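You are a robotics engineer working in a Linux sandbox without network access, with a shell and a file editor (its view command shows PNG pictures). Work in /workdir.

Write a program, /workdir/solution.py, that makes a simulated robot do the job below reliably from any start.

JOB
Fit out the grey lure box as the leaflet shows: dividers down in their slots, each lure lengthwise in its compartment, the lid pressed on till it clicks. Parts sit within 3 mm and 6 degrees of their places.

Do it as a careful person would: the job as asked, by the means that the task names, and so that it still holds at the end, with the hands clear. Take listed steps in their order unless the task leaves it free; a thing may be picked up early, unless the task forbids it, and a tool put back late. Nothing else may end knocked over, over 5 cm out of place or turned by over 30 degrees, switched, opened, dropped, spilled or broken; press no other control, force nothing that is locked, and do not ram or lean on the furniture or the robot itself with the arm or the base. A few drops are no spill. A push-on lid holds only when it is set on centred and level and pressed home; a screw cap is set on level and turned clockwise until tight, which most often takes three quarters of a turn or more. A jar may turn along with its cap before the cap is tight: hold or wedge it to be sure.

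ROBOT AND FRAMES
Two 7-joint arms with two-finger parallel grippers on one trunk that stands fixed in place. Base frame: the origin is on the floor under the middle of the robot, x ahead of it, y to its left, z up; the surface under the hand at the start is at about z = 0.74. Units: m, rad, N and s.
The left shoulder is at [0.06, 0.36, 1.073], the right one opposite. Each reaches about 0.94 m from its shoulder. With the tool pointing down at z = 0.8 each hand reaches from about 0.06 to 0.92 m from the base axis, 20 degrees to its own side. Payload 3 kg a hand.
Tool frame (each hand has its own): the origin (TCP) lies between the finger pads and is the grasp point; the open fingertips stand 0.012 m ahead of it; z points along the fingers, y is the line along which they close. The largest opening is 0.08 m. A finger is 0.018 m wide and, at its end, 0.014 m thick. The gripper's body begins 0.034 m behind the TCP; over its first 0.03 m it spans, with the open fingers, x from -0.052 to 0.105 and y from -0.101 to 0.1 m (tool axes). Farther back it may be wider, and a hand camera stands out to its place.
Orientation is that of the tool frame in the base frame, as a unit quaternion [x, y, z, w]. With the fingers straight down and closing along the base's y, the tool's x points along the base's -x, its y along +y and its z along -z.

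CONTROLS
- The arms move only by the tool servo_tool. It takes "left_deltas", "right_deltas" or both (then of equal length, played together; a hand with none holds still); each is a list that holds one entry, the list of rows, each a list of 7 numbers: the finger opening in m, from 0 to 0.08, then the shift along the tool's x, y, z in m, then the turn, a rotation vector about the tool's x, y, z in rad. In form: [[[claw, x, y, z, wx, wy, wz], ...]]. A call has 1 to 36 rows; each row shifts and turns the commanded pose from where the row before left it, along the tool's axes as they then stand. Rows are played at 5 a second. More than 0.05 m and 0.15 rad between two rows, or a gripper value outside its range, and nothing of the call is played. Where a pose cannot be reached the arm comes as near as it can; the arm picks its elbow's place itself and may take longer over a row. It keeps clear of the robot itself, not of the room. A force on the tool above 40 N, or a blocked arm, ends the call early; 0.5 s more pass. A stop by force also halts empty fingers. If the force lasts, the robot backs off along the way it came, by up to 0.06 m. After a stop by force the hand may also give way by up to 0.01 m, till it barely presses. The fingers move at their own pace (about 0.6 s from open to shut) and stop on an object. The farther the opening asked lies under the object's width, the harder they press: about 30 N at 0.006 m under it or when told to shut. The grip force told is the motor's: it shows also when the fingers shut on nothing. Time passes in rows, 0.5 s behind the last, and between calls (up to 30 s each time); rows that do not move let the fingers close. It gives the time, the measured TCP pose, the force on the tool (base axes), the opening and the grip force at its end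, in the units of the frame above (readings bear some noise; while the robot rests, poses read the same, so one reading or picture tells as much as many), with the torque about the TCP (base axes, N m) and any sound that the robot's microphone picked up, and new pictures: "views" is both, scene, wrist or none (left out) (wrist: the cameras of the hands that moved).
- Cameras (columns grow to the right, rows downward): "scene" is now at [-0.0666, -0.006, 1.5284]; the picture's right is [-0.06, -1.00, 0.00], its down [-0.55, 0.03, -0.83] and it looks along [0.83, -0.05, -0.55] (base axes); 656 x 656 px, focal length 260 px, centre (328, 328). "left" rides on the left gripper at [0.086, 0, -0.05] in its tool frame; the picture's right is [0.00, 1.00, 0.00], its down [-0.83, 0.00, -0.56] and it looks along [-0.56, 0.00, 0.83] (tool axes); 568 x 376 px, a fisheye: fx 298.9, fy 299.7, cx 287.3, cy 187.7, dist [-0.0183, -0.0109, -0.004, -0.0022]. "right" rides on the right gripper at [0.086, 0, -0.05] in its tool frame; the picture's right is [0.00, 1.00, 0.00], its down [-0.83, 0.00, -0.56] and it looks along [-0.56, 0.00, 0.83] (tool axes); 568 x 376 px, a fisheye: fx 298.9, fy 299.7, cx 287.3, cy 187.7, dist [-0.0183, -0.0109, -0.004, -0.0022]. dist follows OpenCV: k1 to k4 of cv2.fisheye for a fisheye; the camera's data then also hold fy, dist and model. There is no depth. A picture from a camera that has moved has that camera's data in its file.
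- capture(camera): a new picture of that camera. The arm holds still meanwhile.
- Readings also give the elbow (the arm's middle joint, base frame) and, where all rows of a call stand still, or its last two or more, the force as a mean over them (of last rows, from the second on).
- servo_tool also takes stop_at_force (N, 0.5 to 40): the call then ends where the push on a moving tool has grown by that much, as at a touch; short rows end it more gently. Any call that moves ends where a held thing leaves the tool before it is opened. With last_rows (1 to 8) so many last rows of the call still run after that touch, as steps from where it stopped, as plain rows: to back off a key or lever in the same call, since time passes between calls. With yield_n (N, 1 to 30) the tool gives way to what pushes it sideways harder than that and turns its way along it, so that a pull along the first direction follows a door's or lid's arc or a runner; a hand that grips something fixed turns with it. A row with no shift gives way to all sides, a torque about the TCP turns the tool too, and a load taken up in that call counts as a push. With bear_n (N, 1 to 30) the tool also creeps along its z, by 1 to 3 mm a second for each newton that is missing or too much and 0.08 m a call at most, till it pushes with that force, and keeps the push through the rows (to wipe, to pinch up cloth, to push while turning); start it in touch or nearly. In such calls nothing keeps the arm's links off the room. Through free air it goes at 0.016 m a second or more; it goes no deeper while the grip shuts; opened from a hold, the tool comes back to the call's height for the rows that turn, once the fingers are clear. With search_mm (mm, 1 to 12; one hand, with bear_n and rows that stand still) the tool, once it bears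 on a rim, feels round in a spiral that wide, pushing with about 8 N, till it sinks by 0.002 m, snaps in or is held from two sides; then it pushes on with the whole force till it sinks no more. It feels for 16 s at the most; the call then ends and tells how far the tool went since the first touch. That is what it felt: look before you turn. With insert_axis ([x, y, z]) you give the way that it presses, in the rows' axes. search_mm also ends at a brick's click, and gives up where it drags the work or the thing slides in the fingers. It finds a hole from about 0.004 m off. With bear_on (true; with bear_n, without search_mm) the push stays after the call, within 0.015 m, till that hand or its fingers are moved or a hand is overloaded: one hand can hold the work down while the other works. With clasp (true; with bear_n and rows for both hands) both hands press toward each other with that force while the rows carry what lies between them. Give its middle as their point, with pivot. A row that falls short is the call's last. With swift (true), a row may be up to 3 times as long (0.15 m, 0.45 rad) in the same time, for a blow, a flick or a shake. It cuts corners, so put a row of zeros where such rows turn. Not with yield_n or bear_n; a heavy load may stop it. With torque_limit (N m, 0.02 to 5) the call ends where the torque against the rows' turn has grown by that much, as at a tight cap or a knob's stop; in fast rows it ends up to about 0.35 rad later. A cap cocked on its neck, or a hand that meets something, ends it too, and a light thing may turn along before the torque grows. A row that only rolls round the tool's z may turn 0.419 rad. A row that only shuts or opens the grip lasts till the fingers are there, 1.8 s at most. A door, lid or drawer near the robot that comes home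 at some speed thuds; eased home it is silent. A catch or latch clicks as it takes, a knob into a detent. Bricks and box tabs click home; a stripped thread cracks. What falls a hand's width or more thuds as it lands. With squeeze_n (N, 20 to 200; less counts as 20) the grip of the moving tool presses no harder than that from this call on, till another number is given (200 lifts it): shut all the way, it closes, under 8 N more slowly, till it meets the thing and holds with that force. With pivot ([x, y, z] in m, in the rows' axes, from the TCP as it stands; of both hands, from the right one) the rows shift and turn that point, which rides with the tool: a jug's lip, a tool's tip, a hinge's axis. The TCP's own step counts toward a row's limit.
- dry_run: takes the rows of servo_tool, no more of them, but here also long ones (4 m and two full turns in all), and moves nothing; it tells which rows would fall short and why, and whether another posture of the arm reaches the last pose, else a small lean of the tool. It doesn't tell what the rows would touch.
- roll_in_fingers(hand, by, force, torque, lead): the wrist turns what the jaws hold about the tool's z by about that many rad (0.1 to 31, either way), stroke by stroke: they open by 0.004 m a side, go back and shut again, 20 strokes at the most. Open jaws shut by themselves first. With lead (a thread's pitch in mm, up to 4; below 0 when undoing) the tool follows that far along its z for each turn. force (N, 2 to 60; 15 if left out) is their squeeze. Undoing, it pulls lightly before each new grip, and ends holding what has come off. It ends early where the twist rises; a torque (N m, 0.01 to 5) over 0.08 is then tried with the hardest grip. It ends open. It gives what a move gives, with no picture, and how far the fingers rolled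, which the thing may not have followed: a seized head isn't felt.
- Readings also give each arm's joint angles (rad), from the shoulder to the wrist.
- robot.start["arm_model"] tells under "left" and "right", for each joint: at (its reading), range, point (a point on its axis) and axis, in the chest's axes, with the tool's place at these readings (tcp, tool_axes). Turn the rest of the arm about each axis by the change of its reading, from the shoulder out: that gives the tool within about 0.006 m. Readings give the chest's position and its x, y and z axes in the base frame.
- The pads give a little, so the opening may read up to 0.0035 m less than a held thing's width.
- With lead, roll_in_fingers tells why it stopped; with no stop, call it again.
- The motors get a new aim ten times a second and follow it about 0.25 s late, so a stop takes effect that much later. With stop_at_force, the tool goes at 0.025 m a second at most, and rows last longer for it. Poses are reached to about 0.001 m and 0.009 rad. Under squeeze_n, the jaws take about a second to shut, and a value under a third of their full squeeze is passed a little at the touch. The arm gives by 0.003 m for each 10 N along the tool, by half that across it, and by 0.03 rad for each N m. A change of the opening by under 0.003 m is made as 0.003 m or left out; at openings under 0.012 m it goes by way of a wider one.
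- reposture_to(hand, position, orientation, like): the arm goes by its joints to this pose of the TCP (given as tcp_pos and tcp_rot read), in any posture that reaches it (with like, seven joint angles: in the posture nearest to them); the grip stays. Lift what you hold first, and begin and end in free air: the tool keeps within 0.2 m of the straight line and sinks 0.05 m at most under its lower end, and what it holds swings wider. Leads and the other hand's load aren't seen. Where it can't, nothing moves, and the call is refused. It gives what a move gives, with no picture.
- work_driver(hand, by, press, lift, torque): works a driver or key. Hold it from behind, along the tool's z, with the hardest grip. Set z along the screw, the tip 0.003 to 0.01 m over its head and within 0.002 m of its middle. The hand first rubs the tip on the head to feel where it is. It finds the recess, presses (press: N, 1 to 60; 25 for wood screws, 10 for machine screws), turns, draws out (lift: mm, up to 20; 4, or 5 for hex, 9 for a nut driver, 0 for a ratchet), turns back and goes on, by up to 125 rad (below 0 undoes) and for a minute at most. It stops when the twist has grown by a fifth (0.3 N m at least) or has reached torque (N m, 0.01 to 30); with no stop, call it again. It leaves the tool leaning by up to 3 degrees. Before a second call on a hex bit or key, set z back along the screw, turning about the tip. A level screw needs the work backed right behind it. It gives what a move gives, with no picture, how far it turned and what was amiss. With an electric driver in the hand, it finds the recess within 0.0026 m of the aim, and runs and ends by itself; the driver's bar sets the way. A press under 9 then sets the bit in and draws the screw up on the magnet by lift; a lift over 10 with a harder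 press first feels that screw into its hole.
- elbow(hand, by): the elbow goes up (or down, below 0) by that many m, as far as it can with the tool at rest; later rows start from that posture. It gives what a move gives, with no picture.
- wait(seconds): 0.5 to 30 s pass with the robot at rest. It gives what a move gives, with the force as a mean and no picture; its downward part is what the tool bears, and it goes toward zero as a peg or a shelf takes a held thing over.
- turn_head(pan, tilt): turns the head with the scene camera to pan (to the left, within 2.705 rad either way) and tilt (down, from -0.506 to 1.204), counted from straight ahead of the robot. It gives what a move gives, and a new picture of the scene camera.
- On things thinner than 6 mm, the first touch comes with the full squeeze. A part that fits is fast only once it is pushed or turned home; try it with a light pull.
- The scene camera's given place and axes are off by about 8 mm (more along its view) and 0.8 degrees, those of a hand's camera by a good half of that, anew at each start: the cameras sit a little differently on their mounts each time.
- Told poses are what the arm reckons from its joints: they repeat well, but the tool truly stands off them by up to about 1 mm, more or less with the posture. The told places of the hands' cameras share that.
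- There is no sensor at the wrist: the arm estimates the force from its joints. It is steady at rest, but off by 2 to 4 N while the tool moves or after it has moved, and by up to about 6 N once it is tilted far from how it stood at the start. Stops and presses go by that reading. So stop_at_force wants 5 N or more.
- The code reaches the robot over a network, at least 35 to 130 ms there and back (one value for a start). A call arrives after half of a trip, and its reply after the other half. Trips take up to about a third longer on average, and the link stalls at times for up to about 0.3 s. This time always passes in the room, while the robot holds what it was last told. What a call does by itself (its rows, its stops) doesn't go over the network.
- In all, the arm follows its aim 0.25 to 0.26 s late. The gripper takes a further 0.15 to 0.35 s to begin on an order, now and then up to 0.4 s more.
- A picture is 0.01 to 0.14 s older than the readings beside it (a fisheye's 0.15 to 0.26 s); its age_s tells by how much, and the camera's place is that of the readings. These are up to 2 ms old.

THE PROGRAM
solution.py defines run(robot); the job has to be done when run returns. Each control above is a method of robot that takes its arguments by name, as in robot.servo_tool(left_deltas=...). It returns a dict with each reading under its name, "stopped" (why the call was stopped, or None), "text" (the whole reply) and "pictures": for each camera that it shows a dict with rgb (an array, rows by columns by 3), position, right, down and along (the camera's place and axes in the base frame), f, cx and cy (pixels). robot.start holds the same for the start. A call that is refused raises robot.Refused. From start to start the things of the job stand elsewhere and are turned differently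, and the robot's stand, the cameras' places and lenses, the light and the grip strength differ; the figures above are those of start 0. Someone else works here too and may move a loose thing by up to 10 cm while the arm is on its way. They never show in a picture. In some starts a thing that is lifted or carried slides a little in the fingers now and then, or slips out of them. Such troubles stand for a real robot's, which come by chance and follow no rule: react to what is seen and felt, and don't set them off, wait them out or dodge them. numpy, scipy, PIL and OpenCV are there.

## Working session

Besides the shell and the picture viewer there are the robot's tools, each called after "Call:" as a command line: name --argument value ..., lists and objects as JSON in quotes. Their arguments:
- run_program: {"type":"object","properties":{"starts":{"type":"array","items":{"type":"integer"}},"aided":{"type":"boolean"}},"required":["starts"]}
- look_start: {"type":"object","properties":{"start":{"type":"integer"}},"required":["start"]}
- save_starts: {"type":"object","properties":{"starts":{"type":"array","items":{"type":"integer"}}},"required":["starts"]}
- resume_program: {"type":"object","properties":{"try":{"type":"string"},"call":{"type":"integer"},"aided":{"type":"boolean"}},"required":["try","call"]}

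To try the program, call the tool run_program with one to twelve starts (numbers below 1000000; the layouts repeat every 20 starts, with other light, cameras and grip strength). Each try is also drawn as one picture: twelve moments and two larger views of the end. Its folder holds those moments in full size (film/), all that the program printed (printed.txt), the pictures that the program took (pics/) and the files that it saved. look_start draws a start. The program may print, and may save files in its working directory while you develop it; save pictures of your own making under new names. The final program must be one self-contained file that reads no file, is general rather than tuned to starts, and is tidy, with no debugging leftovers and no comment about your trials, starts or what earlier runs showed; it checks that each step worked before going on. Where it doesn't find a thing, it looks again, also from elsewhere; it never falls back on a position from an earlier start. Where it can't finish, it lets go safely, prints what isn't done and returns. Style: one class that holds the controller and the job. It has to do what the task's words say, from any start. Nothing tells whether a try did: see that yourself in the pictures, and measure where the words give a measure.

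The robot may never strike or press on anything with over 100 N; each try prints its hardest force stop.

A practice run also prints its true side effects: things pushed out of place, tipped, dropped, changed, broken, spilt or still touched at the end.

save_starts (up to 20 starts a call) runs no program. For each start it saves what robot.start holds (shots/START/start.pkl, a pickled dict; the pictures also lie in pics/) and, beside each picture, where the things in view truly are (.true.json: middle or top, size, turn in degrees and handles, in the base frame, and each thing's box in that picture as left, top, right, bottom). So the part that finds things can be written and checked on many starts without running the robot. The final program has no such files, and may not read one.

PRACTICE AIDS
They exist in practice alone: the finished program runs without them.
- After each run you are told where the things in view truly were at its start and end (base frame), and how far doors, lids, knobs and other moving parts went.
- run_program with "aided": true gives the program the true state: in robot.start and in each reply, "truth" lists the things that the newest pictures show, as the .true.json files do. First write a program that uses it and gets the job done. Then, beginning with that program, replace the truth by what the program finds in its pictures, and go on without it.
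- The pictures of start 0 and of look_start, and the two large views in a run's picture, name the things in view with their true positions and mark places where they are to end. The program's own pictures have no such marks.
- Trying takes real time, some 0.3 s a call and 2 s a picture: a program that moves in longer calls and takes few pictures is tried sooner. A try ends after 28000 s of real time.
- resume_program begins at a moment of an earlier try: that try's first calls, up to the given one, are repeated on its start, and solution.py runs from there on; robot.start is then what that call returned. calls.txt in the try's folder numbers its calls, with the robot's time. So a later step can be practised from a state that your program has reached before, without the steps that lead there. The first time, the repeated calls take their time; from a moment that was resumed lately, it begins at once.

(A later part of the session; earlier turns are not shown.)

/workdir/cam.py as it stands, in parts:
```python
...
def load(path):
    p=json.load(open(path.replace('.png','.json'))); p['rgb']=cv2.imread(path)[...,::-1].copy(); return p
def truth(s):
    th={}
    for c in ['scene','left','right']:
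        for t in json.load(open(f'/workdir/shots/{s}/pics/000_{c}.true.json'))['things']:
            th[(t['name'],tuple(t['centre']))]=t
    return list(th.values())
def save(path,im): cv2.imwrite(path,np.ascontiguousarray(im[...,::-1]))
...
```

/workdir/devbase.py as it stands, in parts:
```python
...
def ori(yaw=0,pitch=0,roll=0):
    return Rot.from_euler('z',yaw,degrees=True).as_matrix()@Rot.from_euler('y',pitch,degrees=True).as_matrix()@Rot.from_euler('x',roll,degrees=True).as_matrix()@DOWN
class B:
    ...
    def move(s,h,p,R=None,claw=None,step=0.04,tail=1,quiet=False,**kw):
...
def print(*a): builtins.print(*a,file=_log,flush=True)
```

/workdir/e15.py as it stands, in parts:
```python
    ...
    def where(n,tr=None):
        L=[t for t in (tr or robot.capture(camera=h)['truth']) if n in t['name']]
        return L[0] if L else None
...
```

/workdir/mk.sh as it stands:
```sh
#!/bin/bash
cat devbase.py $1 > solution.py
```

View /workdir/v/a.png

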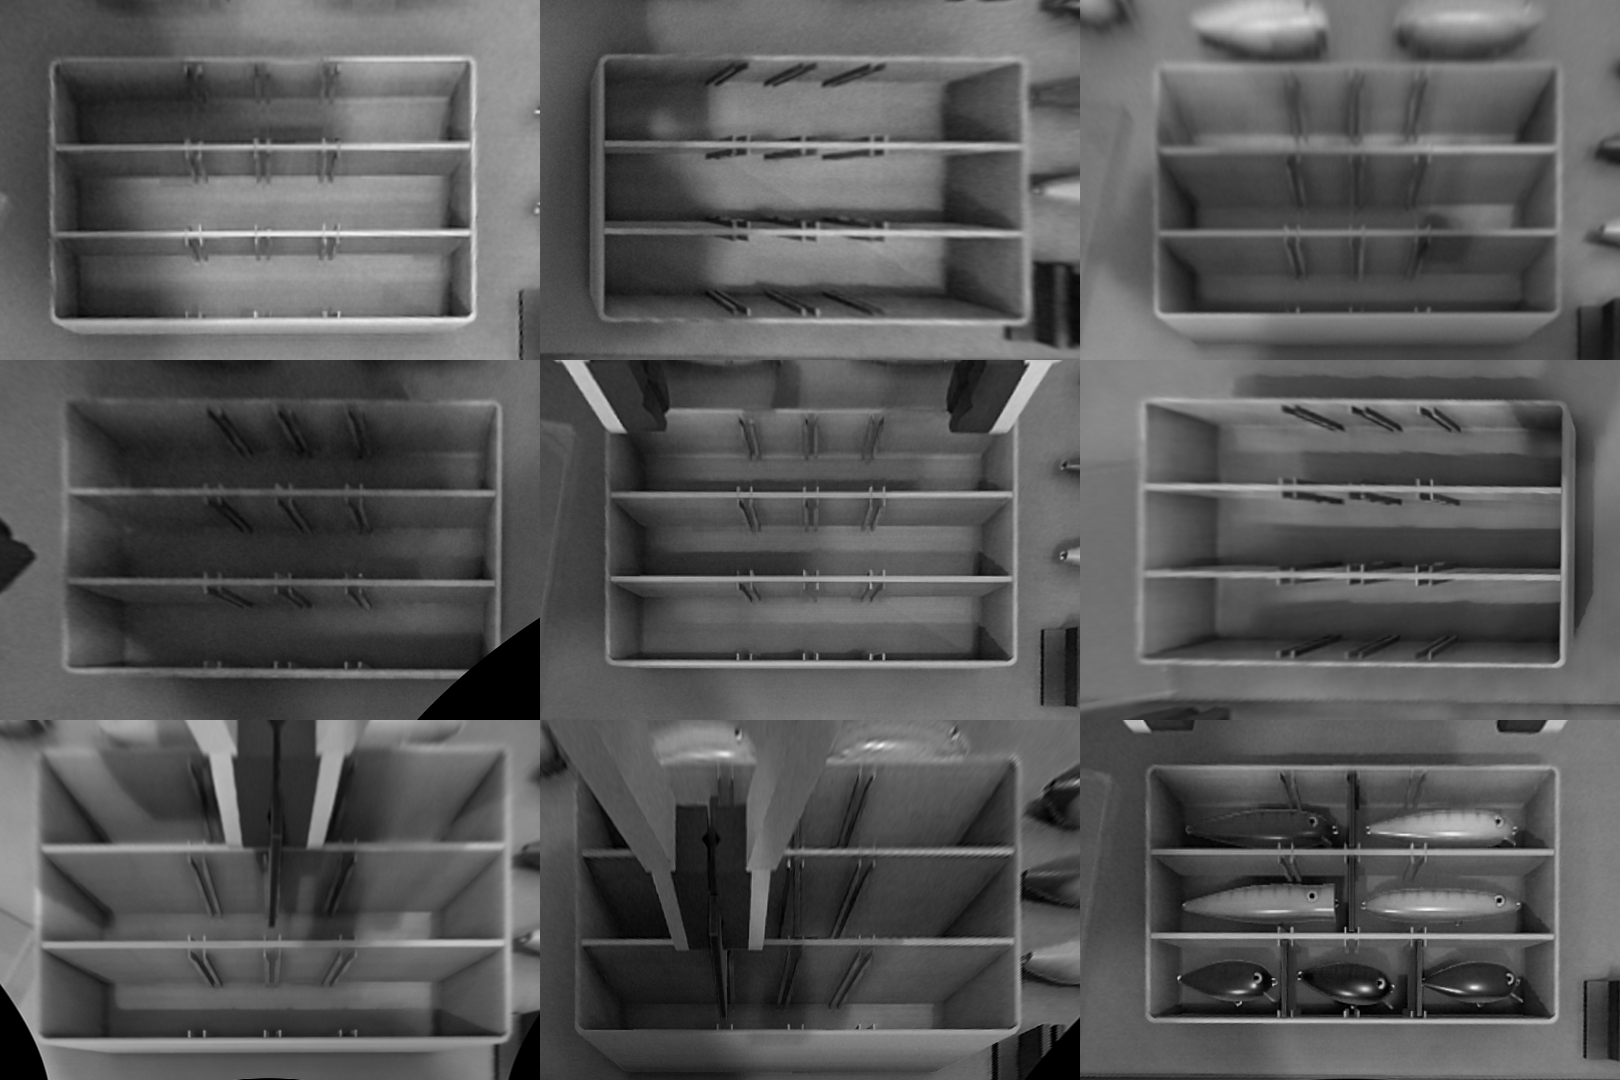

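```bash
cd /workdir; cat > t1.py <<'EOF'
import numpy as np, cv2, pickle, sys
from scipy.spatial.transform import Rotation as Rot
from scipy.optimize import least_squares
from scipy.ndimage import gaussian_filter1d
from cam import truth
def view(f):
    r=pickle.load(open(f,'rb')); p=dict(list(r['pictures'].values())[0]); p['truth']=r['truth']; p['pose']=r['pose']
    p['axes']=np.array([p['right'],p['down'],p['along']]); p['img']=p['rgb'].astype(np.float32); return p
def project(v,P,k):
    d=((P-v['position'])@v['axes'].T-k[:3])@Rot.from_rotvec(k[3:6]).as_matrix()
    r=np.hypot(d[...,0],d[...,1]); th=np.arctan2(r,d[...,2]); s=th*np.polyval([*v['dist'][::-1],1],th*th)/np.maximum(r,1e-9)*(1+k[6]+k[9]*th*th)
    return np.stack([v['cx']+k[7]+v['f']*s*d[...,0],v['cy']+k[8]+v['fy']*s*d[...,1]],-1)
def sample(img,uv):
    sh=uv.shape[:-1]; uv=uv.reshape(sh[0],-1,2).astype(np.float32)
    o=cv2.remap(img,uv,None,cv2.INTER_CUBIC,borderMode=cv2.BORDER_REPLICATE); return o.reshape(sh+img.shape[2:])
def place(pose,X):
    c,s=np.cos(pose[3]),np.sin(pose[3]); return X@np.array([[c,s,0],[-s,c,0],[0,0,1]])+pose[:3]
DIM=np.array([0.0665,0.02225,0.107]); W=[0.002,0.0025,0.002]
def stations(dim):
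    X=[];N=[];K=[]
    for k,x in ((0,dim[0]),(0,-dim[0]),(1,dim[1]),(1,-dim[1])):
        for y in (-95,-82,-69,-56,-46,-23,-12,12,23,46,56,69,82,95): X.append([x,y/1000,0]); N.append([1,0,0]); K.append(k)
    for y in (dim[2],-dim[2]):
        for x in (-55,-45,-35,-10,0,10,35,45,55): X.append([x/1000,y,0]); N.append([0,1,0]); K.append(2)
    return np.array(X),np.array(N,float),np.array(K)
def measure(v,k,pose,reach,dim=DIM):
    X,N,K=stations(dim); T=N[:,[1,0,2]]; du=0.0002
    u=np.arange(-reach-0.003,reach+0.003+1e-9,du); w=np.linspace(-0.004,0.004,7)
    uv=project(v,place(pose,X[:,None,None]+N[:,None,None]*u[:,None,None]+T[:,None,None]*w[:,None]),k)
    prof=np.log(np.maximum(sample(v['img'][...,2],uv),0).mean(2)+8)
    g=gaussian_filter1d(prof,1.5,axis=1,order=1)
    half=(np.array(W)[K]/2/du)[:,None]; idx=np.arange(len(u))
    a=np.array([np.interp(idx-h,idx,r) for r,h in zip(g,half)]); b=-np.array([np.interp(idx+h,idx,r) for r,h in zip(g,half)])
    sc=a+b+2*np.sqrt(np.maximum(a,0)*np.maximum(b,0)); sc[:,np.abs(u)>reach]=-1
    j=np.clip(sc.argmax(1),1,len(u)-2); i=np.arange(len(X)); s0,s1,s2=sc[i,j-1],sc[i,j],sc[i,j+1]
    off=u[j]+du*np.clip(0.5*(s0-s2)/(s0-2*s1+s2-1e-9),-1,1)
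    P=X+N*off[:,None]; q=project(v,place(pose,P),k); t=project(v,place(pose,P+T*0.001),k)-q
    n=t[:,::-1]*[1,-1]/np.linalg.norm(t,axis=1)[:,None]
    ok=(s1>0.02)&(np.abs(off)<reach-du)&(q>4).all(1)&(q<[563,371]).all(1)&(np.hypot(*(q-[287,188]).T)<290)
    return ok,n,q,off,np.minimum(a,b)[i,j]
PRI=np.array([.004,.004,.004,.008,.008,.008,.01,3,3,.005])
def calib(views,pose,pri=PRI,free_dim=False):
    k=np.zeros(10); dim=DIM.copy()
    for reach in (0.009,0.005,0.002,0.0015):
        obs=[measure(v,k,pose,reach,dim) for v in views]
        def res(z):
            X=stations(z[14:17])[0]; P=place(z[10:14],X)
            return np.concatenate([((project(v,P,z[:10])-q)*n).sum(1)[ok] for v,(ok,n,q,_,_) in zip(views,obs)])
        sc=max(0.3,reach*200)
        def full(z):
            r=res(z); r=np.sign(r)*sc*np.sqrt(np.log1p((r/sc)**2))
            return np.concatenate([r,z[:10]/pri*0.5,[(z[12]-0.788)/0.001*0.5],(z[14:]-DIM)/np.array([1e-6,.002,.002] if free_dim else [1e-6]*3)*0.5])
        z=least_squares(full,np.r_[k,pose,dim],x_scale=np.r_[pri,[.001]*3,.01,[.001]*3]).x; k,pose,dim=z[:10],z[10:14],z[14:]
    r=res(z); return k,pose,dim,r
if __name__=='__main__':
  np.set_printoptions(precision=2,suppress=True,linewidth=200)
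  for name,pri in (('rigid',PRI*[1,1,1,1,1,1,1e-3,1e-3,1e-3,1e-3]),('f',PRI*[1,1,1,1,1,1,1,1e-3,1e-3,1e-3]),('all',PRI)):
    print(name)
    for s in (0,1,2,5,10,14):
      c=np.array([t for t in truth(s) if 'grey' in t['name']][0]['centre']); c[2]=0.788
      for h in ('left','right'):
        V=[view(f'runs/006_start{s}/cal_{h}{i}.pkl') for i in range(6)]
        k,pose,dim,r=calib(V,np.r_[c,0],pri,True)
        print(s,h[0],'box',(pose[:3]-c)*1000,round(np.degrees(pose[3]),2),'cam',k[:3]*1000,np.degrees(k[3:6]),k[6:]*[100,1,1,100],'dim',dim*1000,'n',len(r),'med',round(np.median(np.abs(r)),3),'in',round((np.abs(r)<0.6).mean(),2))
EOF
python3 t1.py; python3 - <<'EOF'
import json
print([json.load(open(f'/workdir/shots/{s}/pics/000_scene.json'))['f'] for s in range(8)])
EOF
```

```text
rigid
0 l box [-0.17  0.22 -1.48] 0.43 cam [-6.51  2.83 -0.68] [-0.2   0.51  0.  ] [ 0. -0. -0. -0.] dim [ 66.5   22.24 107.33] n 433 med 0.307 in 0.78
0 r box [-0.94  0.01 -1.31] 0.06 cam [ 1.57 -1.22  8.97] [-0.35  0.03  0.1 ] [ 0.  0. -0.  0.] dim [ 66.5   22.19 107.45] n 432 med 0.349 in 0.73
1 l box [-1.23  0.08 -2.86] -0.04 cam [ 1.02 -3.78 -1.49] [-0.08  0.62 -0.05] [ 0. -0.  0.  0.] dim [ 66.5   22.28 107.54] n 431 med 0.317 in 0.8
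1 r box [ 1.36 -1.45 -0.41] -0.68 cam [-0.98  4.87  3.36] [ 0.16 -0.16  0.28] [ 0.  0.  0. -0.] dim [ 66.5   22.17 107.02] n 408 med 0.242 in 0.79
2 l box [ 0.67 -0.15 -0.71] -0.11 cam [ 2.33 -3.38 -3.78] [-0.26  0.27 -0.18] [ 0. -0. -0.  0.] dim [ 66.5   22.23 107.56] n 431 med 0.234 in 0.86
2 r box [-0.52  0.23 -0.09] 0.36 cam [ 3.25  2.97 -8.72] [-0.19  0.28 -0.22] [-0. -0. -0. -0.] dim [ 66.5   22.13 107.32] n 427 med 0.229 in 0.88
5 l box [-0.57  0.83 -0.15] -0.27 cam [-6.87  0.21  1.83] [-0.21  0.06  0.25] [ 0.  0.  0. -0.] dim [ 66.5   22.23 107.67] n 433 med 0.227 in 0.82
5 r box [ 0.16  1.96 -2.07] 0.02 cam [4.64 2.24 5.97] [-0.02  0.44 -0.27] [ 0. -0.  0. -0.] dim [ 66.5   22.13 107.31] n 431 med 0.256 in 0.77
10 l box [ 0.66 -1.03 -1.6 ] -0.36 cam [-0.46 -3.19 -7.78] [-0.34  0.08  0.31] [ 0. -0. -0.  0.] dim [ 66.5   22.18 107.18] n 436 med 0.215 in 0.88
10 r box [-1.12  1.2  -1.03] 0.03 cam [0.93 0.49 7.63] [ 0.22  0.1  -0.02] [-0. -0. -0.  0.] dim [ 66.5   22.17 107.12] n 438 med 0.238 in 0.82
14 l box [-1.06  0.97 -1.32] 0.07 cam [ 1.9  -1.61 -1.93] [0.06 0.02 0.06] [-0. -0.  0.  0.] dim [ 66.5   22.26 107.58] n 439 med 0.223 in 0.9
14 r box [-0.32  0.65  1.07] -0.33 cam [ 4.6   1.26 -3.13] [-0.14 -0.1  -0.23] [ 0. -0. -0. -0.] dim [ 66.5   22.15 107.21] n 438 med 0.232 in 0.87
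f
0 l box [-0.13  0.26 -1.54] 0.44 cam [-6.48  2.89 -1.62] [-0.19  0.51 -0.03] [ 0.47 -0.   -0.   -0.  ] dim [ 66.5   22.24 107.31] n 433 med 0.275 in 0.77
0 r box [-0.9  -0.01 -1.46] 0.07 cam [ 1.58 -1.16  8.27] [-0.32  0.01  0.1 ] [ 0.4  0.  -0.   0. ] dim [ 66.5   22.19 107.44] n 432 med 0.328 in 0.74
1 l box [-1.11  0.24 -2.87] -0.02 cam [ 0.96 -3.5  -2.71] [-0.04  0.66 -0.06] [ 0.6 -0.   0.   0. ] dim [ 66.5   22.27 107.53] n 431 med 0.305 in 0.79
1 r box [ 1.39 -1.47 -0.43] -0.72 cam [-0.91  4.93  2.89] [ 0.17 -0.18  0.31] [ 0.24  0.    0.   -0.  ] dim [ 66.5   22.18 106.99] n 407 med 0.234 in 0.79
2 l box [ 0.78 -0.06 -0.68] -0.06 cam [ 2.28 -3.15 -5.14] [-0.23  0.3  -0.22] [ 0.65 -0.    0.    0.  ] dim [ 66.5   22.23 107.52] n 431 med 0.206 in 0.87
2 r box [-0.52  0.23 -0.09] 0.37 cam [ 3.25  2.95 -8.6 ] [-0.19  0.28 -0.23] [-0.06 -0.   -0.   -0.  ] dim [ 66.5   22.13 107.33] n 427 med 0.23 in 0.87
5 l box [-0.51  0.84 -0.27] -0.21 cam [-6.91  0.29  0.55] [-0.2   0.07  0.18] [ 0.64  0.    0.   -0.  ] dim [ 66.5   22.24 107.69] n 434 med 0.22 in 0.83
5 r box [ 0.28  1.81 -2.29] -0.03 cam [4.68 2.45 4.77] [ 0.04  0.41 -0.23] [ 0.65 -0.    0.   -0.  ] dim [ 66.5   22.15 107.18] n 434 med 0.267 in 0.78
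10 l box [ 0.71 -1.02 -1.6 ] -0.33 cam [-0.44 -3.09 -8.38] [-0.33  0.09  0.28] [ 0.28 -0.   -0.    0.  ] dim [ 66.5   22.19 107.17] n 436 med 0.217 in 0.89
10 r box [-1.14  1.21 -1.03] 0.04 cam [0.93 0.46 7.85] [ 0.22  0.1  -0.03] [-0.12 -0.   -0.    0.  ] dim [ 66.5   22.17 107.14] n 437 med 0.23 in 0.82
14 l box [-1.09  0.95 -1.32] 0.06 cam [ 1.88 -1.66 -1.65] [0.06 0.02 0.07] [-0.15 -0.    0.    0.  ] dim [ 66.5   22.26 107.59] n 439 med 0.219 in 0.89
14 r box [-0.25  0.62  1.03] -0.37 cam [ 4.62  1.35 -3.9 ] [-0.13 -0.12 -0.2 ] [ 0.37 -0.   -0.   -0.  ] dim [ 66.5   22.16 107.2 ] n 438 med 0.226 in 0.87
all
0 l box [-0.12  0.25 -1.49] 0.49 cam [-6.62  2.93 -1.47] [-0.17  0.3  -0.07] [ 0.44 -1.29 -0.1  -0.22] dim [ 66.5   22.23 107.3 ] n 433 med 0.273 in 0.77
0 r box [-0.94 -0.06 -1.3 ] 0.03 cam [ 1.75 -1.27  8.35] [0.03 0.18 0.13] [ 0.27  1.06 -2.01  0.23] dim [ 66.5   22.18 107.44] n 432 med 0.319 in 0.75
1 l box [-1.08  0.23 -2.86] 0.1 cam [ 0.65 -3.43 -2.78] [-0.2   0.5  -0.17] [ 0.62 -1.26  0.89  0.09] dim [ 66.5   22.27 107.5 ] n 431 med 0.293 in 0.8
1 r box [ 1.39 -1.48 -0.4 ] -0.75 cam [-0.78  5.    3.07] [-0.02  0.1   0.35] [ 0.22  1.66  1.06 -0.33] dim [ 66.5   22.17 106.99] n 408 med 0.221 in 0.8
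2 l box [ 0.78 -0.06 -0.68] -0.03 cam [ 2.15 -3.12 -5.2 ] [-0.31  0.23 -0.25] [ 0.66 -0.56  0.44  0.14] dim [ 66.5   22.23 107.49] n 431 med 0.196 in 0.86
2 r box [-0.52  0.21 -0.11] 0.41 cam [ 3.09  2.93 -8.53] [-0.07  0.14 -0.27] [-0.08 -0.93 -0.62 -0.07] dim [ 66.5   22.13 107.38] n 427 med 0.223 in 0.87
5 l box [-0.47  0.88 -0.22] -0.2 cam [-6.81  0.44  0.61] [-0.45  0.22  0.18] [ 0.68  0.87  1.41 -0.4 ] dim [ 66.5   22.23 107.74] n 434 med 0.22 in 0.85
5 r box [ 0.28  1.82 -2.29] 0.02 cam [4.4  2.52 4.66] [-0.13  0.22 -0.27] [ 0.73 -1.41  0.96 -0.19] dim [ 66.5   22.15 107.19] n 434 med 0.27 in 0.78
10 l box [ 0.72 -1.01 -1.6 ] -0.3 cam [-0.56 -3.07 -8.44] [-0.32 -0.    0.25] [ 0.27 -0.64 -0.03  0.19] dim [ 66.5   22.19 107.14] n 435 med 0.214 in 0.89
10 r box [-1.14  1.22 -1.02] 0.09 cam [0.76 0.43 7.85] [ 0.32 -0.08 -0.07] [-0.14 -1.17 -0.54  0.06] dim [ 66.5   22.18 107.15] n 438 med 0.233 in 0.83
14 l box [-1.08  0.95 -1.33] 0.11 cam [ 1.7  -1.64 -1.73] [-0.03 -0.08  0.03] [-0.13 -0.79  0.46  0.19] dim [ 66.5   22.27 107.54] n 439 med 0.218 in 0.9
14 r box [-0.27  0.63  1.04] -0.38 cam [ 4.65  1.28 -3.75] [-0.   -0.12 -0.2 ] [ 0.32  0.   -0.72 -0.18] dim [ 66.5   22.15 107.24] n 438 med 0.226 in 0.87
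[259.6, 256.5, 295.5, 331.8, 309.2, 277.3, 277.4, 334.5]
```

```bash
cd /workdir; cat > t2.py <<'EOF'
from t1 import *
from cam import save
ims=[]
for s,h in ((0,'left'),(2,'right'),(5,'left'),(10,'right')):
    c=np.array([t for t in truth(s) if 'grey' in t['name']][0]['centre']); c[2]=0.788
    V=[view(f'runs/006_start{s}/cal_{h}{i}.pkl') for i in range(6)]
    k,pose,dim,r=calib(V,np.r_[c,0],PRI*[1,1,1,1,1,1,1,1e-3,1e-3,1e-3],True)
    v=V[0]; p,R=v['pose']
    y,z=np.meshgrid(np.arange(0.075,-0.075,-0.0001),np.arange(-0.02,0.018,0.0001))
    P=p+np.stack([0*y+0.009,y,z],-1)@R.T
    im=np.clip(sample(v['img'],project(v,P,k)),0,255).astype(np.uint8)
    for yy in range(-70,71,10): im[195:205,750-yy*10]=(255,0,0)
    for zz in range(-20,18,2): im[200+zz*10,740:760]=(255,0,0)
    ims.append(im)
save('v/a.png',np.vstack(ims))
EOF
python3 t2.py
```

```text
(no output)
```

View /workdir/v/a.png

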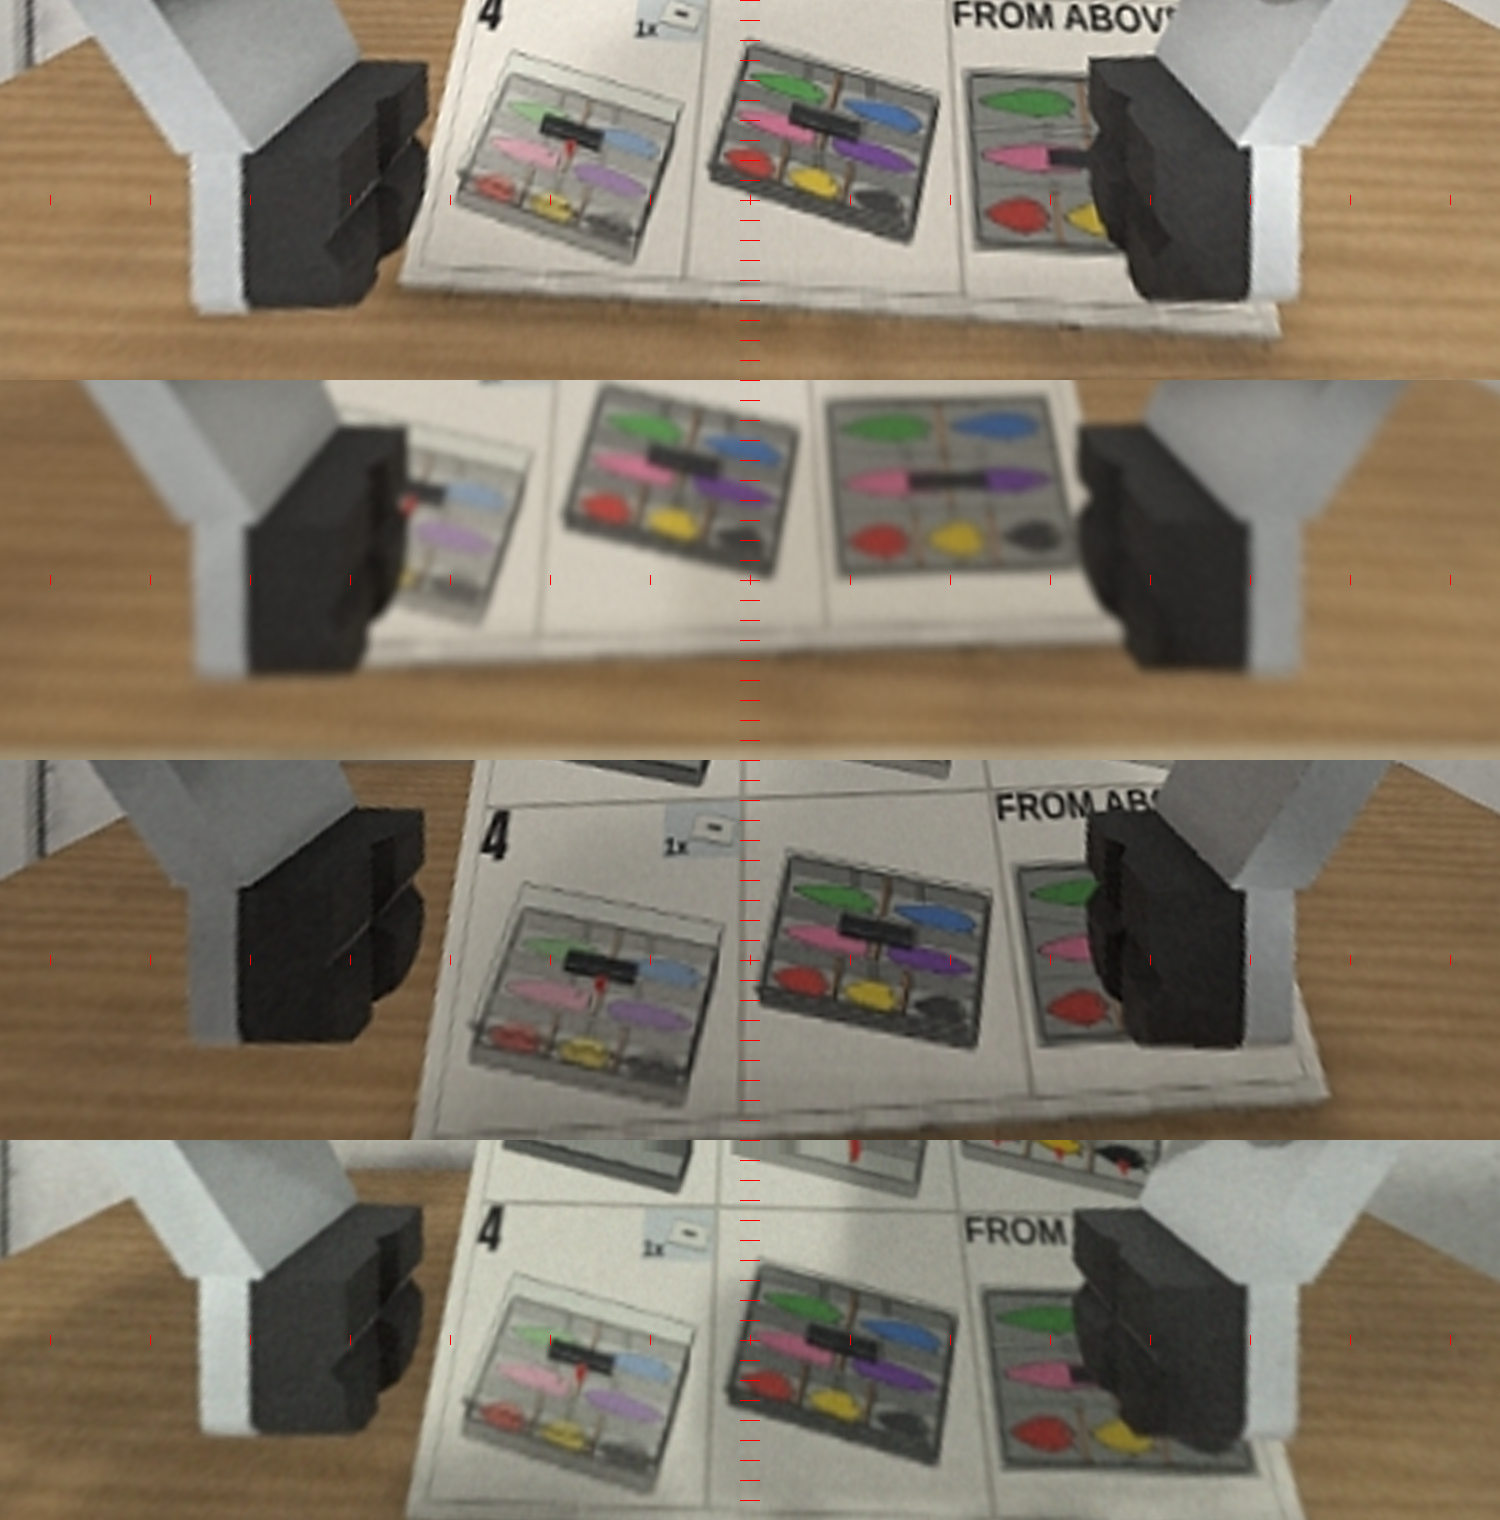

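```bash
cd /workdir; cat > t3.py <<'EOF'
from t1 import *
G=np.array([0.010,0.009,0.0095,-0.005,0.0100])   # pad thickness, near x, tip z, knee z, knee y
def fstations(g,G):
    X=[];N=[];T=[]
    for s in (1,-1):
        for z in (-0.002,0.001,0.004,0.007): X.append([G[1],s*(g/2+G[0]),z]); N.append([0,s,0]); T.append([0,0,1])
        for y in (0.004,0.006,0.008): X.append([G[1],s*(g/2+y),G[2]]); N.append([0,0,1]); T.append([0,1,0])
        for x in (-0.005,-0.001,0.003,0.006): X.append([x,s*(g/2+G[4]),G[3]]); N.append([0,0,-1]); T.append([1,0,0])
    return np.array(X),np.array(N,float),np.array(T,float)
def fmeasure(v,k,G,reach,g=0.08):
    X,N,T=fstations(g,G); p,R=v['pose']; du=0.0001
    u=np.arange(-reach-0.001,reach+0.001+1e-9,du); w=np.linspace(-0.001,0.001,5)
    uv=project(v,p+(X[:,None,None]+N[:,None,None]*u[:,None,None]+T[:,None,None]*w[:,None])@R.T,k)
    prof=sample(v['img'].mean(2),uv).mean(2); sc=gaussian_filter1d(prof,3,axis=1,order=1); sc[:,np.abs(u)>reach]=-1
    j=np.clip(sc.argmax(1),1,len(u)-2); i=np.arange(len(X)); s0,s1,s2=sc[i,j-1],sc[i,j],sc[i,j+1]
    off=u[j]+du*np.clip(0.5*(s0-s2)/(s0-2*s1+s2-1e-9),-1,1)
    P=X+N*off[:,None]; q=project(v,p+P@R.T,k); t=project(v,p+(P+T*0.001)@R.T,k)-q
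    n=t[:,::-1]*[1,-1]/np.linalg.norm(t,axis=1)[:,None]
    return (s1>0.8)&(np.abs(off)<reach-du),n,q
def rob(r,sc): return np.sign(r)*sc*np.sqrt(np.log1p((r/sc)**2))
def calib2(V,k,pose,G,dim,freeG,sig=(0.0006,0.002)):
    pri=np.array([.005,.005,.005,.006,.006,.006,.005,1e-3,1e-3,1e-6]); d=np.zeros((len(V),6)); G0=G.copy(); dim0=dim.copy()
    def kk(k,d): return k+np.r_[d,0,0,0,0]
    for reach in (0.003,0.002,0.0015):
        ob=[measure(v,kk(k,d[i]),pose,reach,dim) for i,v in enumerate(V)]; fo=[fmeasure(v,k,G,reach) for v in V]
        def res(z):
            k=z[:10]; d=z[22:].reshape(-1,6); P=place(z[10:14],stations(z[14:17])[0]); F=fstations(0.08,z[17:22])[0]
            a=np.concatenate([((project(v,P,kk(k,d[i]))-o[2])*o[1]).sum(1)[o[0]] for i,(v,o) in enumerate(zip(V,ob))])
            b=np.concatenate([((project(v,v['pose'][0]+F@v['pose'][1].T,k)-o[2])*o[1]).sum(1)[o[0]] for v,o in zip(V,fo)])
            return a,b
        def full(z):
            a,b=res(z); d=z[22:].reshape(-1,6)
            return np.concatenate([rob(a,0.3)/0.4,rob(b,max(0.4,reach*300))/0.6,z[:10]/pri,[(z[12]-0.788)/0.001],(z[14:17]-dim0)/(np.array([1e-6,.002,.002]) if freeG else 1e-6),(z[17:22]-G0)/(np.array([.003,1e-6,.003,.003,1e-6]) if freeG else 1e-6),(d/np.repeat(sig,3)).ravel()])
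        z=least_squares(full,np.r_[k,pose,dim,G,d.ravel()],x_scale=np.r_[pri,[.001]*3,.01,[.001]*8,np.tile(np.repeat(sig,3),len(V))],max_nfev=15).x
        k,pose,dim,G,d=z[:10],z[10:14],z[14:17],z[17:22],z[22:].reshape(-1,6)
    return k,pose,dim,G,d,res(z)
if __name__=='__main__':
    np.set_printoptions(precision=2,suppress=True,linewidth=220); out=[]
    for s in (0,1,2,5,10,14):
      c=np.array([t for t in truth(s) if 'grey' in t['name']][0]['centre']); c[2]=0.788
      for h in ('left','right'):
        V=[view(f'runs/006_start{s}/cal_{h}{i}.pkl') for i in range(6)]
        k,pose,dim,r=calib(V,np.r_[c,0],PRI*[1,1,1,1,1,1,1,1e-3,1e-3,1e-3],True)
        k,pose,dim,G1,d,(a,b)=calib2(V,k,pose,G,dim,True); out.append(np.r_[dim,G1,k[6]])
        print(s,h[0],'box',(pose[:3]-c)*1000,round(np.degrees(pose[3]),2),'cam',k[:3]*1000,np.degrees(k[3:6]),round(k[6]*100,2),'dim',dim[1:]*1000,'G',G1[[0,2,3]]*1000,'med',round(np.median(np.abs(a)),3),round(np.median(np.abs(b)),3),len(b),'d',d[:,:3].std()*1000//.01/100,np.degrees(d[:,3:].std()).round(2))
    print(np.mean(out,0)*1000,np.std(out,0)*1000)
EOF
python3 t3.py
```

```text
0 l box [-0.22  0.06 -0.12] 0.14 cam [-6.24  4.64 -2.45] [0.09 0.36 0.23] -0.07 dim [ 22.24 107.94] G [10.22  8.88 -6.03] med 0.143 0.381 130 d 0.42 0.06
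0 r box [-0.67 -0.15  0.07] 0.18 cam [ 1.28 -0.3   7.59] [-0.34  0.04 -0.02] 0.05 dim [ 22.1  107.58] G [10.21  8.71 -6.23] med 0.175 0.374 132 d 0.46 0.07
1 l box [-1.27  0.16 -0.29] -0.14 cam [ 0.7  -1.75 -4.98] [0.08 0.68 0.06] 0.36 dim [ 22.26 107.76] G [10.98  9.15 -6.22] med 0.154 0.373 132 d 0.33 0.06
1 r box [ 0.72 -0.33 -0.06] -0.24 cam [-0.98  4.86  2.22] [ 0.28  0.12 -0.1 ] 0.01 dim [ 22.19 107.7 ] G [ 9.16  7.36 -6.17] med 0.163 0.418 129 d 0.55 0.06
2 l box [ 0.51 -0.16 -0.15] -0.04 cam [ 2.11 -3.18 -5.25] [-0.22  0.37 -0.27] 0.24 dim [ 22.22 107.74] G [ 9.79  8.13 -6.17] med 0.14 0.57 130 d 0.38 0.05
2 r box [-0.36  0.1  -0.19] -0.07 cam [ 3.9   3.2  -8.98] [-0.13  0.01  0.12] 0.03 dim [ 22.13 107.39] G [10.21  9.04 -5.08] med 0.145 0.341 131 d 0.29 0.05
5 l box [-1.1   0.14 -0.14] 0.11 cam [-8.3   0.55  1.13] [-0.    0.27 -0.08] -0.1 dim [ 22.23 108.05] G [10.6   8.53 -6.64] med 0.139 0.5 132 d 0.31 0.04
5 r box [ 0.12  1.21 -0.36] -0.28 cam [4.34 2.86 3.56] [-0.06  0.33  0.  ] 0.37 dim [ 22.16 107.39] G [10.22  9.14 -5.34] med 0.135 0.373 129 d 0.4 0.06
10 l box [ 0.86 -0.71 -0.48] 0.14 cam [-0.92 -2.   -9.55] [-0.21  0.32 -0.15] 0.18 dim [ 22.19 107.54] G [ 9.9   8.71 -5.17] med 0.131 0.382 130 d 0.37 0.04
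10 r box [-0.94  0.35 -0.02] 0.11 cam [0.73 0.82 6.26] [ 0.14 -0.05 -0.13] 0.18 dim [ 22.16 107.34] G [10.18  8.45 -6.48] med 0.146 0.343 124 d 0.49 0.06
14 l box [-1.1   0.82 -0.42] 0.04 cam [ 1.81 -1.09 -3.42] [0.08 0.07 0.1 ] 0.26 dim [ 22.25 107.56] G [10.5   8.63 -6.5 ] med 0.137 0.313 130 d 0.37 0.06
14 r box [-0.16  0.18  0.06] -0.11 cam [ 4.35  0.54 -2.58] [-0.18 -0.14 -0.45] 0.05 dim [ 22.15 107.39] G [ 9.98  8.36 -6.12] med 0.141 0.353 132 d 0.3 0.06
[ 66.5   22.19 107.61  10.16   9.     8.59  -6.01  10.     1.29] [0.   0.05 0.22 0.43 0.   0.48 0.5  0.   1.51]
```

```bash
cd /workdir; cat > t4.py <<'EOF'
from t3 import *
np.set_printoptions(precision=2,suppress=True,linewidth=220)
G=np.array([10.16,9,8.6,-6,10])/1000; dim=np.array([66.5,22.19,107.6])/1000
FR=[];BR=[];KS={}
for s in (0,1,2,5,10,14):
  c=np.array([t for t in truth(s) if 'grey' in t['name']][0]['centre']); c[2]=0.788
  for h in ('left','right'):
    V=[view(f'runs/006_start{s}/cal_{h}{i}.pkl') for i in range(6)]
    k,pose,_,r=calib(V,np.r_[c,0],PRI*[1,1,1,1,1,1,1,1e-3,1e-3,1e-3],True)
    k,pose,_,_,d,(a,b)=calib2(V,k,pose,G,dim,False); KS[s,h]=k
    print(s,h,(pose[:3]-c)*1000,k[:3]*1000)
    F,N,T=fstations(0.08,G); rr=[]
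    for v in V:
        ok,n,q=fmeasure(v,k,G,0.0015); p,R=v['pose']
        a=project(v,p+F@R.T,k); e=project(v,p+(F+N*0.001)@R.T,k)-a
        rr.append(np.where(ok,((q-a)*n).sum(1)/(e*n).sum(1),np.nan))
    FR.append(np.nanmedian(rr,0)); print('   ',FR[-1],np.nanstd(rr,0).mean().round(2))
    for i,v in enumerate(V):
        ok,n,q,off,_=measure(v,k+np.r_[d[i],0,0,0,0],pose,0.0015,dim); BR.append(np.where(ok,off*1000,np.nan))
print(np.nanmean(FR,0)); print(np.nanstd(FR,0))
BR=np.array(BR); print(np.nanmedian(BR,0)[:56].reshape(4,14)); print(np.nanmedian(BR,0)[56:].reshape(2,9))
pickle.dump(KS,open('ks.pkl','wb'))
EOF
python3 t4.py 2>/dev/null
```

```text
0 left [ 0.01  0.   -0.11] [-5.94  4.44 -2.81]
    [ 0.01  0.07  0.05 -0.13  0.09  0.1  -0.06  0.02  0.06  0.04  0.06  0.1   0.08  0.08 -0.02  0.1   0.1   0.18 -0.1  -0.09 -0.09 -0.13] 0.32
0 right [-0.47 -0.11 -0.17] [ 1.3  -0.24  7.7 ]
    [-0.   -0.03 -0.05 -0.13  0.09  0.1   0.09  0.15  0.2   0.23  0.19  0.06  0.   -0.1  -0.22  0.06  0.11  0.17  0.14  0.1   0.04  0.03] 0.24
1 left [-0.47 -0.09 -0.35] [ 0.68 -0.91 -4.01]
    [ 0.03  0.05 -0.02 -0.09 -0.14 -0.07  0.   -0.04 -0.03 -0.05 -0.06  0.08  0.04  0.05 -0.05 -0.05 -0.04 -0.02 -0.05  0.05  0.   -0.05] 0.39
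1 right [-0.28  0.33 -0.11] [-1.18  3.5   1.43]
    [ 0.11  0.07  0.   -0.08 -0.03  0.01  0.04  0.4   0.34  0.38  0.3   0.01  0.   -0.02 -0.08 -0.05 -0.01  0.1   0.02  0.07  0.02  0.  ] 0.41
2 left [ 0.23  0.01 -0.25] [ 2.06 -3.76 -5.69]
    [-0.    0.03 -0.11 -0.2  -0.15 -0.16 -0.02  0.14  0.13  0.12  0.14  0.12  0.06  0.08 -0.09  0.03  0.09  0.07  0.01  0.11  0.12  0.07] 0.39
2 right [-0.62  0.13  0.45] [ 4.    3.39 -9.55]
    [ 0.47  0.41  0.43  0.26 -0.08 -0.09 -0.1  -0.05 -0.19 -0.2  -0.13  0.1   0.09  0.08 -0.02 -0.11 -0.09 -0.05 -0.15 -0.17 -0.25 -0.2 ] 0.28
5 left [-0.46 -0.04 -0.36] [-8.3   0.49  1.76]
    [-0.08 -0.15 -0.23 -0.29  0.02  0.02 -0.01  0.12  0.03  0.03  0.05  0.14  0.1   0.12 -0.02 -0.03  0.04  0.07  0.04  0.15  0.2   0.15] 0.32
5 right [0.06 1.26 0.14] [4.28 3.29 3.29]
    [ 0.09  0.06  0.01 -0.08 -0.14 -0.13 -0.12 -0.14 -0.07 -0.08 -0.03  0.11  0.04 -0.01 -0.1  -0.21 -0.09  0.03  0.19  0.17  0.18  0.15] 0.25
10 left [ 0.46 -0.57  0.04] [ -0.9   -2.09 -10.4 ]
    [ 0.04 -0.01 -0.01 -0.11 -0.22 -0.04 -0.01 -0.08 -0.06 -0.04 -0.03  0.12  0.11  0.08 -0.01 -0.06 -0.07 -0.01 -0.5  -0.36 -0.35 -0.45] 0.32
10 right [-1.05  0.4  -0.45] [0.72 0.74 6.99]
    [ 0.02  0.   -0.04 -0.07  0.33  0.32  0.22  0.16  0.15  0.18  0.18 -0.    0.   -0.03 -0.08  0.13  0.    0.03  0.05 -0.03 -0.02 -0.05] 0.23
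14 left [-0.8   0.81 -0.83] [ 1.7  -0.69 -2.68]
    [ 0.05  0.02 -0.05 -0.12  0.    0.05  0.26 -0.02  0.04  0.01  0.06  0.03 -0.02  0.02 -0.07  0.02  0.06  0.07 -0.04  0.07  0.    0.02] 0.21
14 right [-0.39  0.16 -0.13] [ 4.35  0.37 -2.45]
    [ 0.03  0.   -0.05 -0.2   0.04  0.01 -0.02  0.01  0.07  0.05  0.03  0.04  0.04 -0.   -0.1  -0.11  0.03  0.19  0.05 -0.01 -0.06 -0.08] 0.21
[ 0.06  0.04 -0.01 -0.1  -0.01  0.01  0.02  0.06  0.06  0.05  0.06  0.08  0.05  0.03 -0.07 -0.02  0.01  0.07 -0.03  0.   -0.02 -0.04]
[0.13 0.13 0.15 0.13 0.14 0.12 0.11 0.14 0.13 0.15 0.12 0.05 0.04 0.06 0.06 0.09 0.07 0.08 0.17 0.14 0.15 0.16]
[[ 0.11  0.03 -0.   -0.01  0.    0.01  0.03  0.08  0.02  0.02  0.01  0.05  0.09  0.18]
 [ 0.2   0.12  0.05 -0.01 -0.02 -0.03  0.   -0.04 -0.05 -0.04  0.    0.03  0.04  0.02]
 [ 0.03  0.02 -0.05 -0.08 -0.04 -0.03 -0.05 -0.04 -0.07 -0.07 -0.05 -0.01  0.03  0.01]
 [ 0.09  0.02 -0.08 -0.05 -0.1  -0.1  -0.11 -0.01 -0.01 -0.   -0.01  0.01  0.04  0.02]]
[[-0.06 -0.06  0.01 -0.01 -0.01  0.02  0.03  0.04  0.05]
 [ 0.08  0.04  0.01 -0.02 -0.01 -0.03 -0.03 -0.04 -0.13]]
```

```bash
cd /workdir; python3 - <<'EOF'
from t1 import *
np.set_printoptions(precision=4,suppress=True,linewidth=220)
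for s in (0,1,2,5):
    for h in ('left','right'):
        V=[view(f'runs/006_start{s}/cal_{h}{i}.pkl') for i in range(6)]
        P=np.array([v['pose'][1].T@(v['position']-v['pose'][0]) for v in V])*1000
        A=np.array([Rot.from_matrix(v['pose'][1].T@v['axes'].T@np.array([[0,1,0],[-1,0,0],[0,0,1.]])).as_rotvec(degrees=True) for v in V])
        print(s,h,P.mean(0),P.std(0),A.mean(0),A.std(0))
v=V[0]; print(v['position'],v['axes'],v['pose'])
st=pickle.load(open('shots/3/start.pkl','rb')); print(st['left_tcp_rot'],st['left_tcp_pos'],st['pictures']['left']['position'],st['pictures']['left']['along'])
for s in range(0,20,2):
    st=pickle.load(open(f'shots/{s}/start.pkl','rb')); print(st['left_tcp_pos'],st['left_tcp_rot'],st['right_tcp_pos'],st['right_tcp_rot'])
EOF
```

```text
0 left [ 86.3849   0.4773 -50.6038] [0.2462 0.3346 0.2227] [ -0.0458 -34.2203  -0.0613] [0.0452 0.0451 0.0762]
0 right [ 86.1203  -0.1416 -51.1031] [0.0917 0.2098 0.2284] [ -0.0684 -34.241   -0.0234] [0.0674 0.0431 0.0565]
1 left [ 86.732   -0.0142 -50.6032] [0.4107 0.4009 0.0952] [ -0.0021 -34.1369  -0.0192] [0.0741 0.0571 0.0937]
1 right [ 86.1092   0.0646 -51.518 ] [0.2563 0.266  0.4027] [ -0.1102 -34.1934  -0.0267] [0.0381 0.0717 0.0374]
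2 left [ 85.7545  -0.13   -50.6693] [0.1121 0.4647 0.3734] [  0.0128 -34.298    0.0473] [0.0339 0.0794 0.0491]
2 right [ 86.2251   0.0058 -51.2295] [0.1618 0.3279 0.1095] [  0.0064 -34.2715   0.0304] [0.0916 0.0406 0.0324]
5 left [ 86.7204  -0.0208 -50.6865] [0.2194 0.497  0.1787] [ -0.018  -34.2203   0.0901] [0.0579 0.0489 0.0413]
5 right [ 86.1723  -0.0155 -51.228 ] [0.1383 0.1678 0.2723] [  0.0128 -34.2147   0.0851] [0.0406 0.0402 0.0413]
[0.355  0.1508 1.0492] [[ 0.0015  1.      0.0027]
 [ 0.8262 -0.0028  0.5633]
 [ 0.5633  0.0014 -0.8262]] (array([0.441 , 0.1511, 0.9978]), array([[-1.   ,  0.   ,  0.   ],
       [ 0.   ,  1.   ,  0.002],
       [ 0.   ,  0.002, -1.   ]]))
[0.0, 1.0, 0.0, 0.0] [0.634, 0.1303, 1.0787] [0.5472 0.1305 1.129 ] [ 0.5621  0.0006 -0.8271]
[0.407, 0.0549, 1.0878] [0.0, 1.0, 0.0, 0.0] [0.5246, -0.4251, 1.0652] [-0.001, 1.0, -0.001, -0.002]
[0.6002, 0.1085, 1.0085] [-0.001, 1.0, 0.0, 0.0] [0.5083, -0.4099, 1.0548] [-0.001, 1.0, 0.0, 0.0]
[0.6768, 0.1665, 1.0637] [-0.001, 1.0, 0.0, 0.0] [0.5438, -0.3613, 1.092] [0.0, 1.0, 0.0, 0.0]
[0.6207, 0.1792, 1.0413] [0.0, 1.0, 0.0, 0.0] [0.4339, -0.3478, 1.065] [0.0, 1.0, 0.0, -0.001]
[0.5095, 0.1774, 1.0599] [0.001, 1.0, 0.0, 0.0] [0.5372, -0.2068, 1.0653] [0.0, 1.0, 0.0, 0.0]
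[0.5032, 0.1743, 0.9984] [-0.001, 1.0, -0.002, 0.002] [0.5604, -0.2041, 1.0074] [-0.001, 1.0, -0.001, 0.0]
[0.6524, 0.1536, 1.0937] [0.0, 1.0, 0.0, 0.0] [0.5353, -0.3534, 1.0823] [0.0, 1.0, 0.0, 0.001]
[0.5304, 0.2215, 1.0676] [-0.001, 1.0, 0.001, -0.001] [0.5151, -0.2594, 1.0331] [0.0, 1.0, 0.0, -0.001]
[0.6382, 0.1929, 1.0953] [-0.001, 1.0, -0.001, 0.0] [0.4621, -0.3134, 1.0533] [0.001, 1.0, 0.001, 0.0]
[0.5505, 0.2766, 1.0616] [0.0, 1.0, 0.0, 0.0] [0.5332, -0.2142, 1.0083] [-0.001, 1.0, 0.0, 0.001]
```

```bash
cd /workdir; cat > e16.py <<'EOF'
def run(robot):
    b=B(robot); np.set_printoptions(precision=2,suppress=True,linewidth=200)
    b.move('left',[0.40,0.55,1.02],ori(),quiet=True); h='right'
    def rep(tag,r):
        p,R=b.pose(h); pic=r['pictures'][h]; A=np.array([pic['right'],pic['down'],pic['along']])
        print(tag,'tcp-cmd',(p-b.cmd[h][0])*1000,Rot.from_matrix(R@b.cmd[h][1].T).as_rotvec(degrees=True),'cam-cmd',(pic['position']-b.cmd[h][0]-b.cmd[h][1]@[0.086,0,-0.05])*1000,'cam in tool',R.T@(pic['position']-p)*1000)
    for p,R in (([0.55,-0.1,0.9],ori()),([0.55,-0.2,0.84],ori()),([0.50,0.0,0.84],ori(90)),([0.50,0.0,0.90],ori(90)),([0.503,0.0,0.90],ori(90))):
        rep('move',b.move(h,p,R,quiet=True,views='wrist',tail=0))
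        for i in range(3):
            b.last=robot.servo_tool(right_deltas=[[[0.08,0,0,0,0,0,0]]],views='wrist'); rep('   still',b.last)
        b.last=robot.wait(seconds=2); rep('   wait',robot.capture(camera=h))
    print(b.last['text'])
EOF
./mk.sh e16.py
```

```text
(no output)
```

Call:
run_program --starts '[6]'

```text
start 6: the program ran to its end; ended at 36 s after 31 calls; force stops 0; side effects: none; picture: runs/018_start6/film.png
truly, at the start (base frame, m): orange divider middle [0.408, -0.165, 0.771], turned -90.0 degrees; orange divider middle [0.408, -0.207, 0.771], turned -90.0 degrees; orange divider middle [0.408, -0.249, 0.771], turned -90.0 degrees; orange divider middle [0.408, -0.291, 0.771], turned -90.0 degrees; green minnow lure middle [0.53, -0.195, 0.762], turned -76.0 degrees; blue minnow lure middle [0.605, 0.06, 0.762], turned -76.0 degrees; pink popper lure middle [0.475, -0.195, 0.763], turned -88.0 degrees; purple pencil lure middle [0.605, -0.07, 0.762], turned -76.0 degrees; red crankbait lure middle [0.475, -0.305, 0.763], turned -81.0 degrees; yellow crankbait lure middle [0.625, 0.17, 0.763], turned -81.0 degrees; black crankbait lure middle [0.585, -0.195, 0.763], turned -81.0 degrees; clear lid middle [0.48, 0.252, 0.767], turned -90.0 degrees; lure box leaflet middle [0.795, 0.017, 0.873], turned -88.0 degrees; lure packing board middle [0.52, 0.0, 0.753], turned -90.0 degrees; grey lure box middle [0.475, 0.0, 0.771], turned -90.0 degrees
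truly, at the end (base frame, m): orange divider middle [0.408, -0.165, 0.771], turned -90.0 degrees; orange divider middle [0.408, -0.207, 0.771], turned -90.0 degrees; orange divider middle [0.408, -0.249, 0.771], turned -90.0 degrees; orange divider middle [0.408, -0.291, 0.771], turned -90.0 degrees; green minnow lure middle [0.53, -0.195, 0.762], turned -76.0 degrees; blue minnow lure middle [0.605, 0.06, 0.762], turned -76.0 degrees; pink popper lure middle [0.475, -0.195, 0.763], turned -88.0 degrees; purple pencil lure middle [0.605, -0.07, 0.762], turned -76.0 degrees; red crankbait lure middle [0.475, -0.305, 0.763], turned -81.0 degrees; yellow crankbait lure middle [0.625, 0.17, 0.763], turned -81.0 degrees; black crankbait lure middle [0.585, -0.195, 0.763], turned -81.0 degrees; clear lid middle [0.48, 0.252, 0.767], turned -90.0 degrees; grey lure box middle [0.475, 0.0, 0.771], turned -90.0 degrees; lure packing board middle [0.52, 0.0, 0.753], turned -90.0 degrees; lure box leaflet middle [0.795, 0.017, 0.873], turned -88.0 degrees
```

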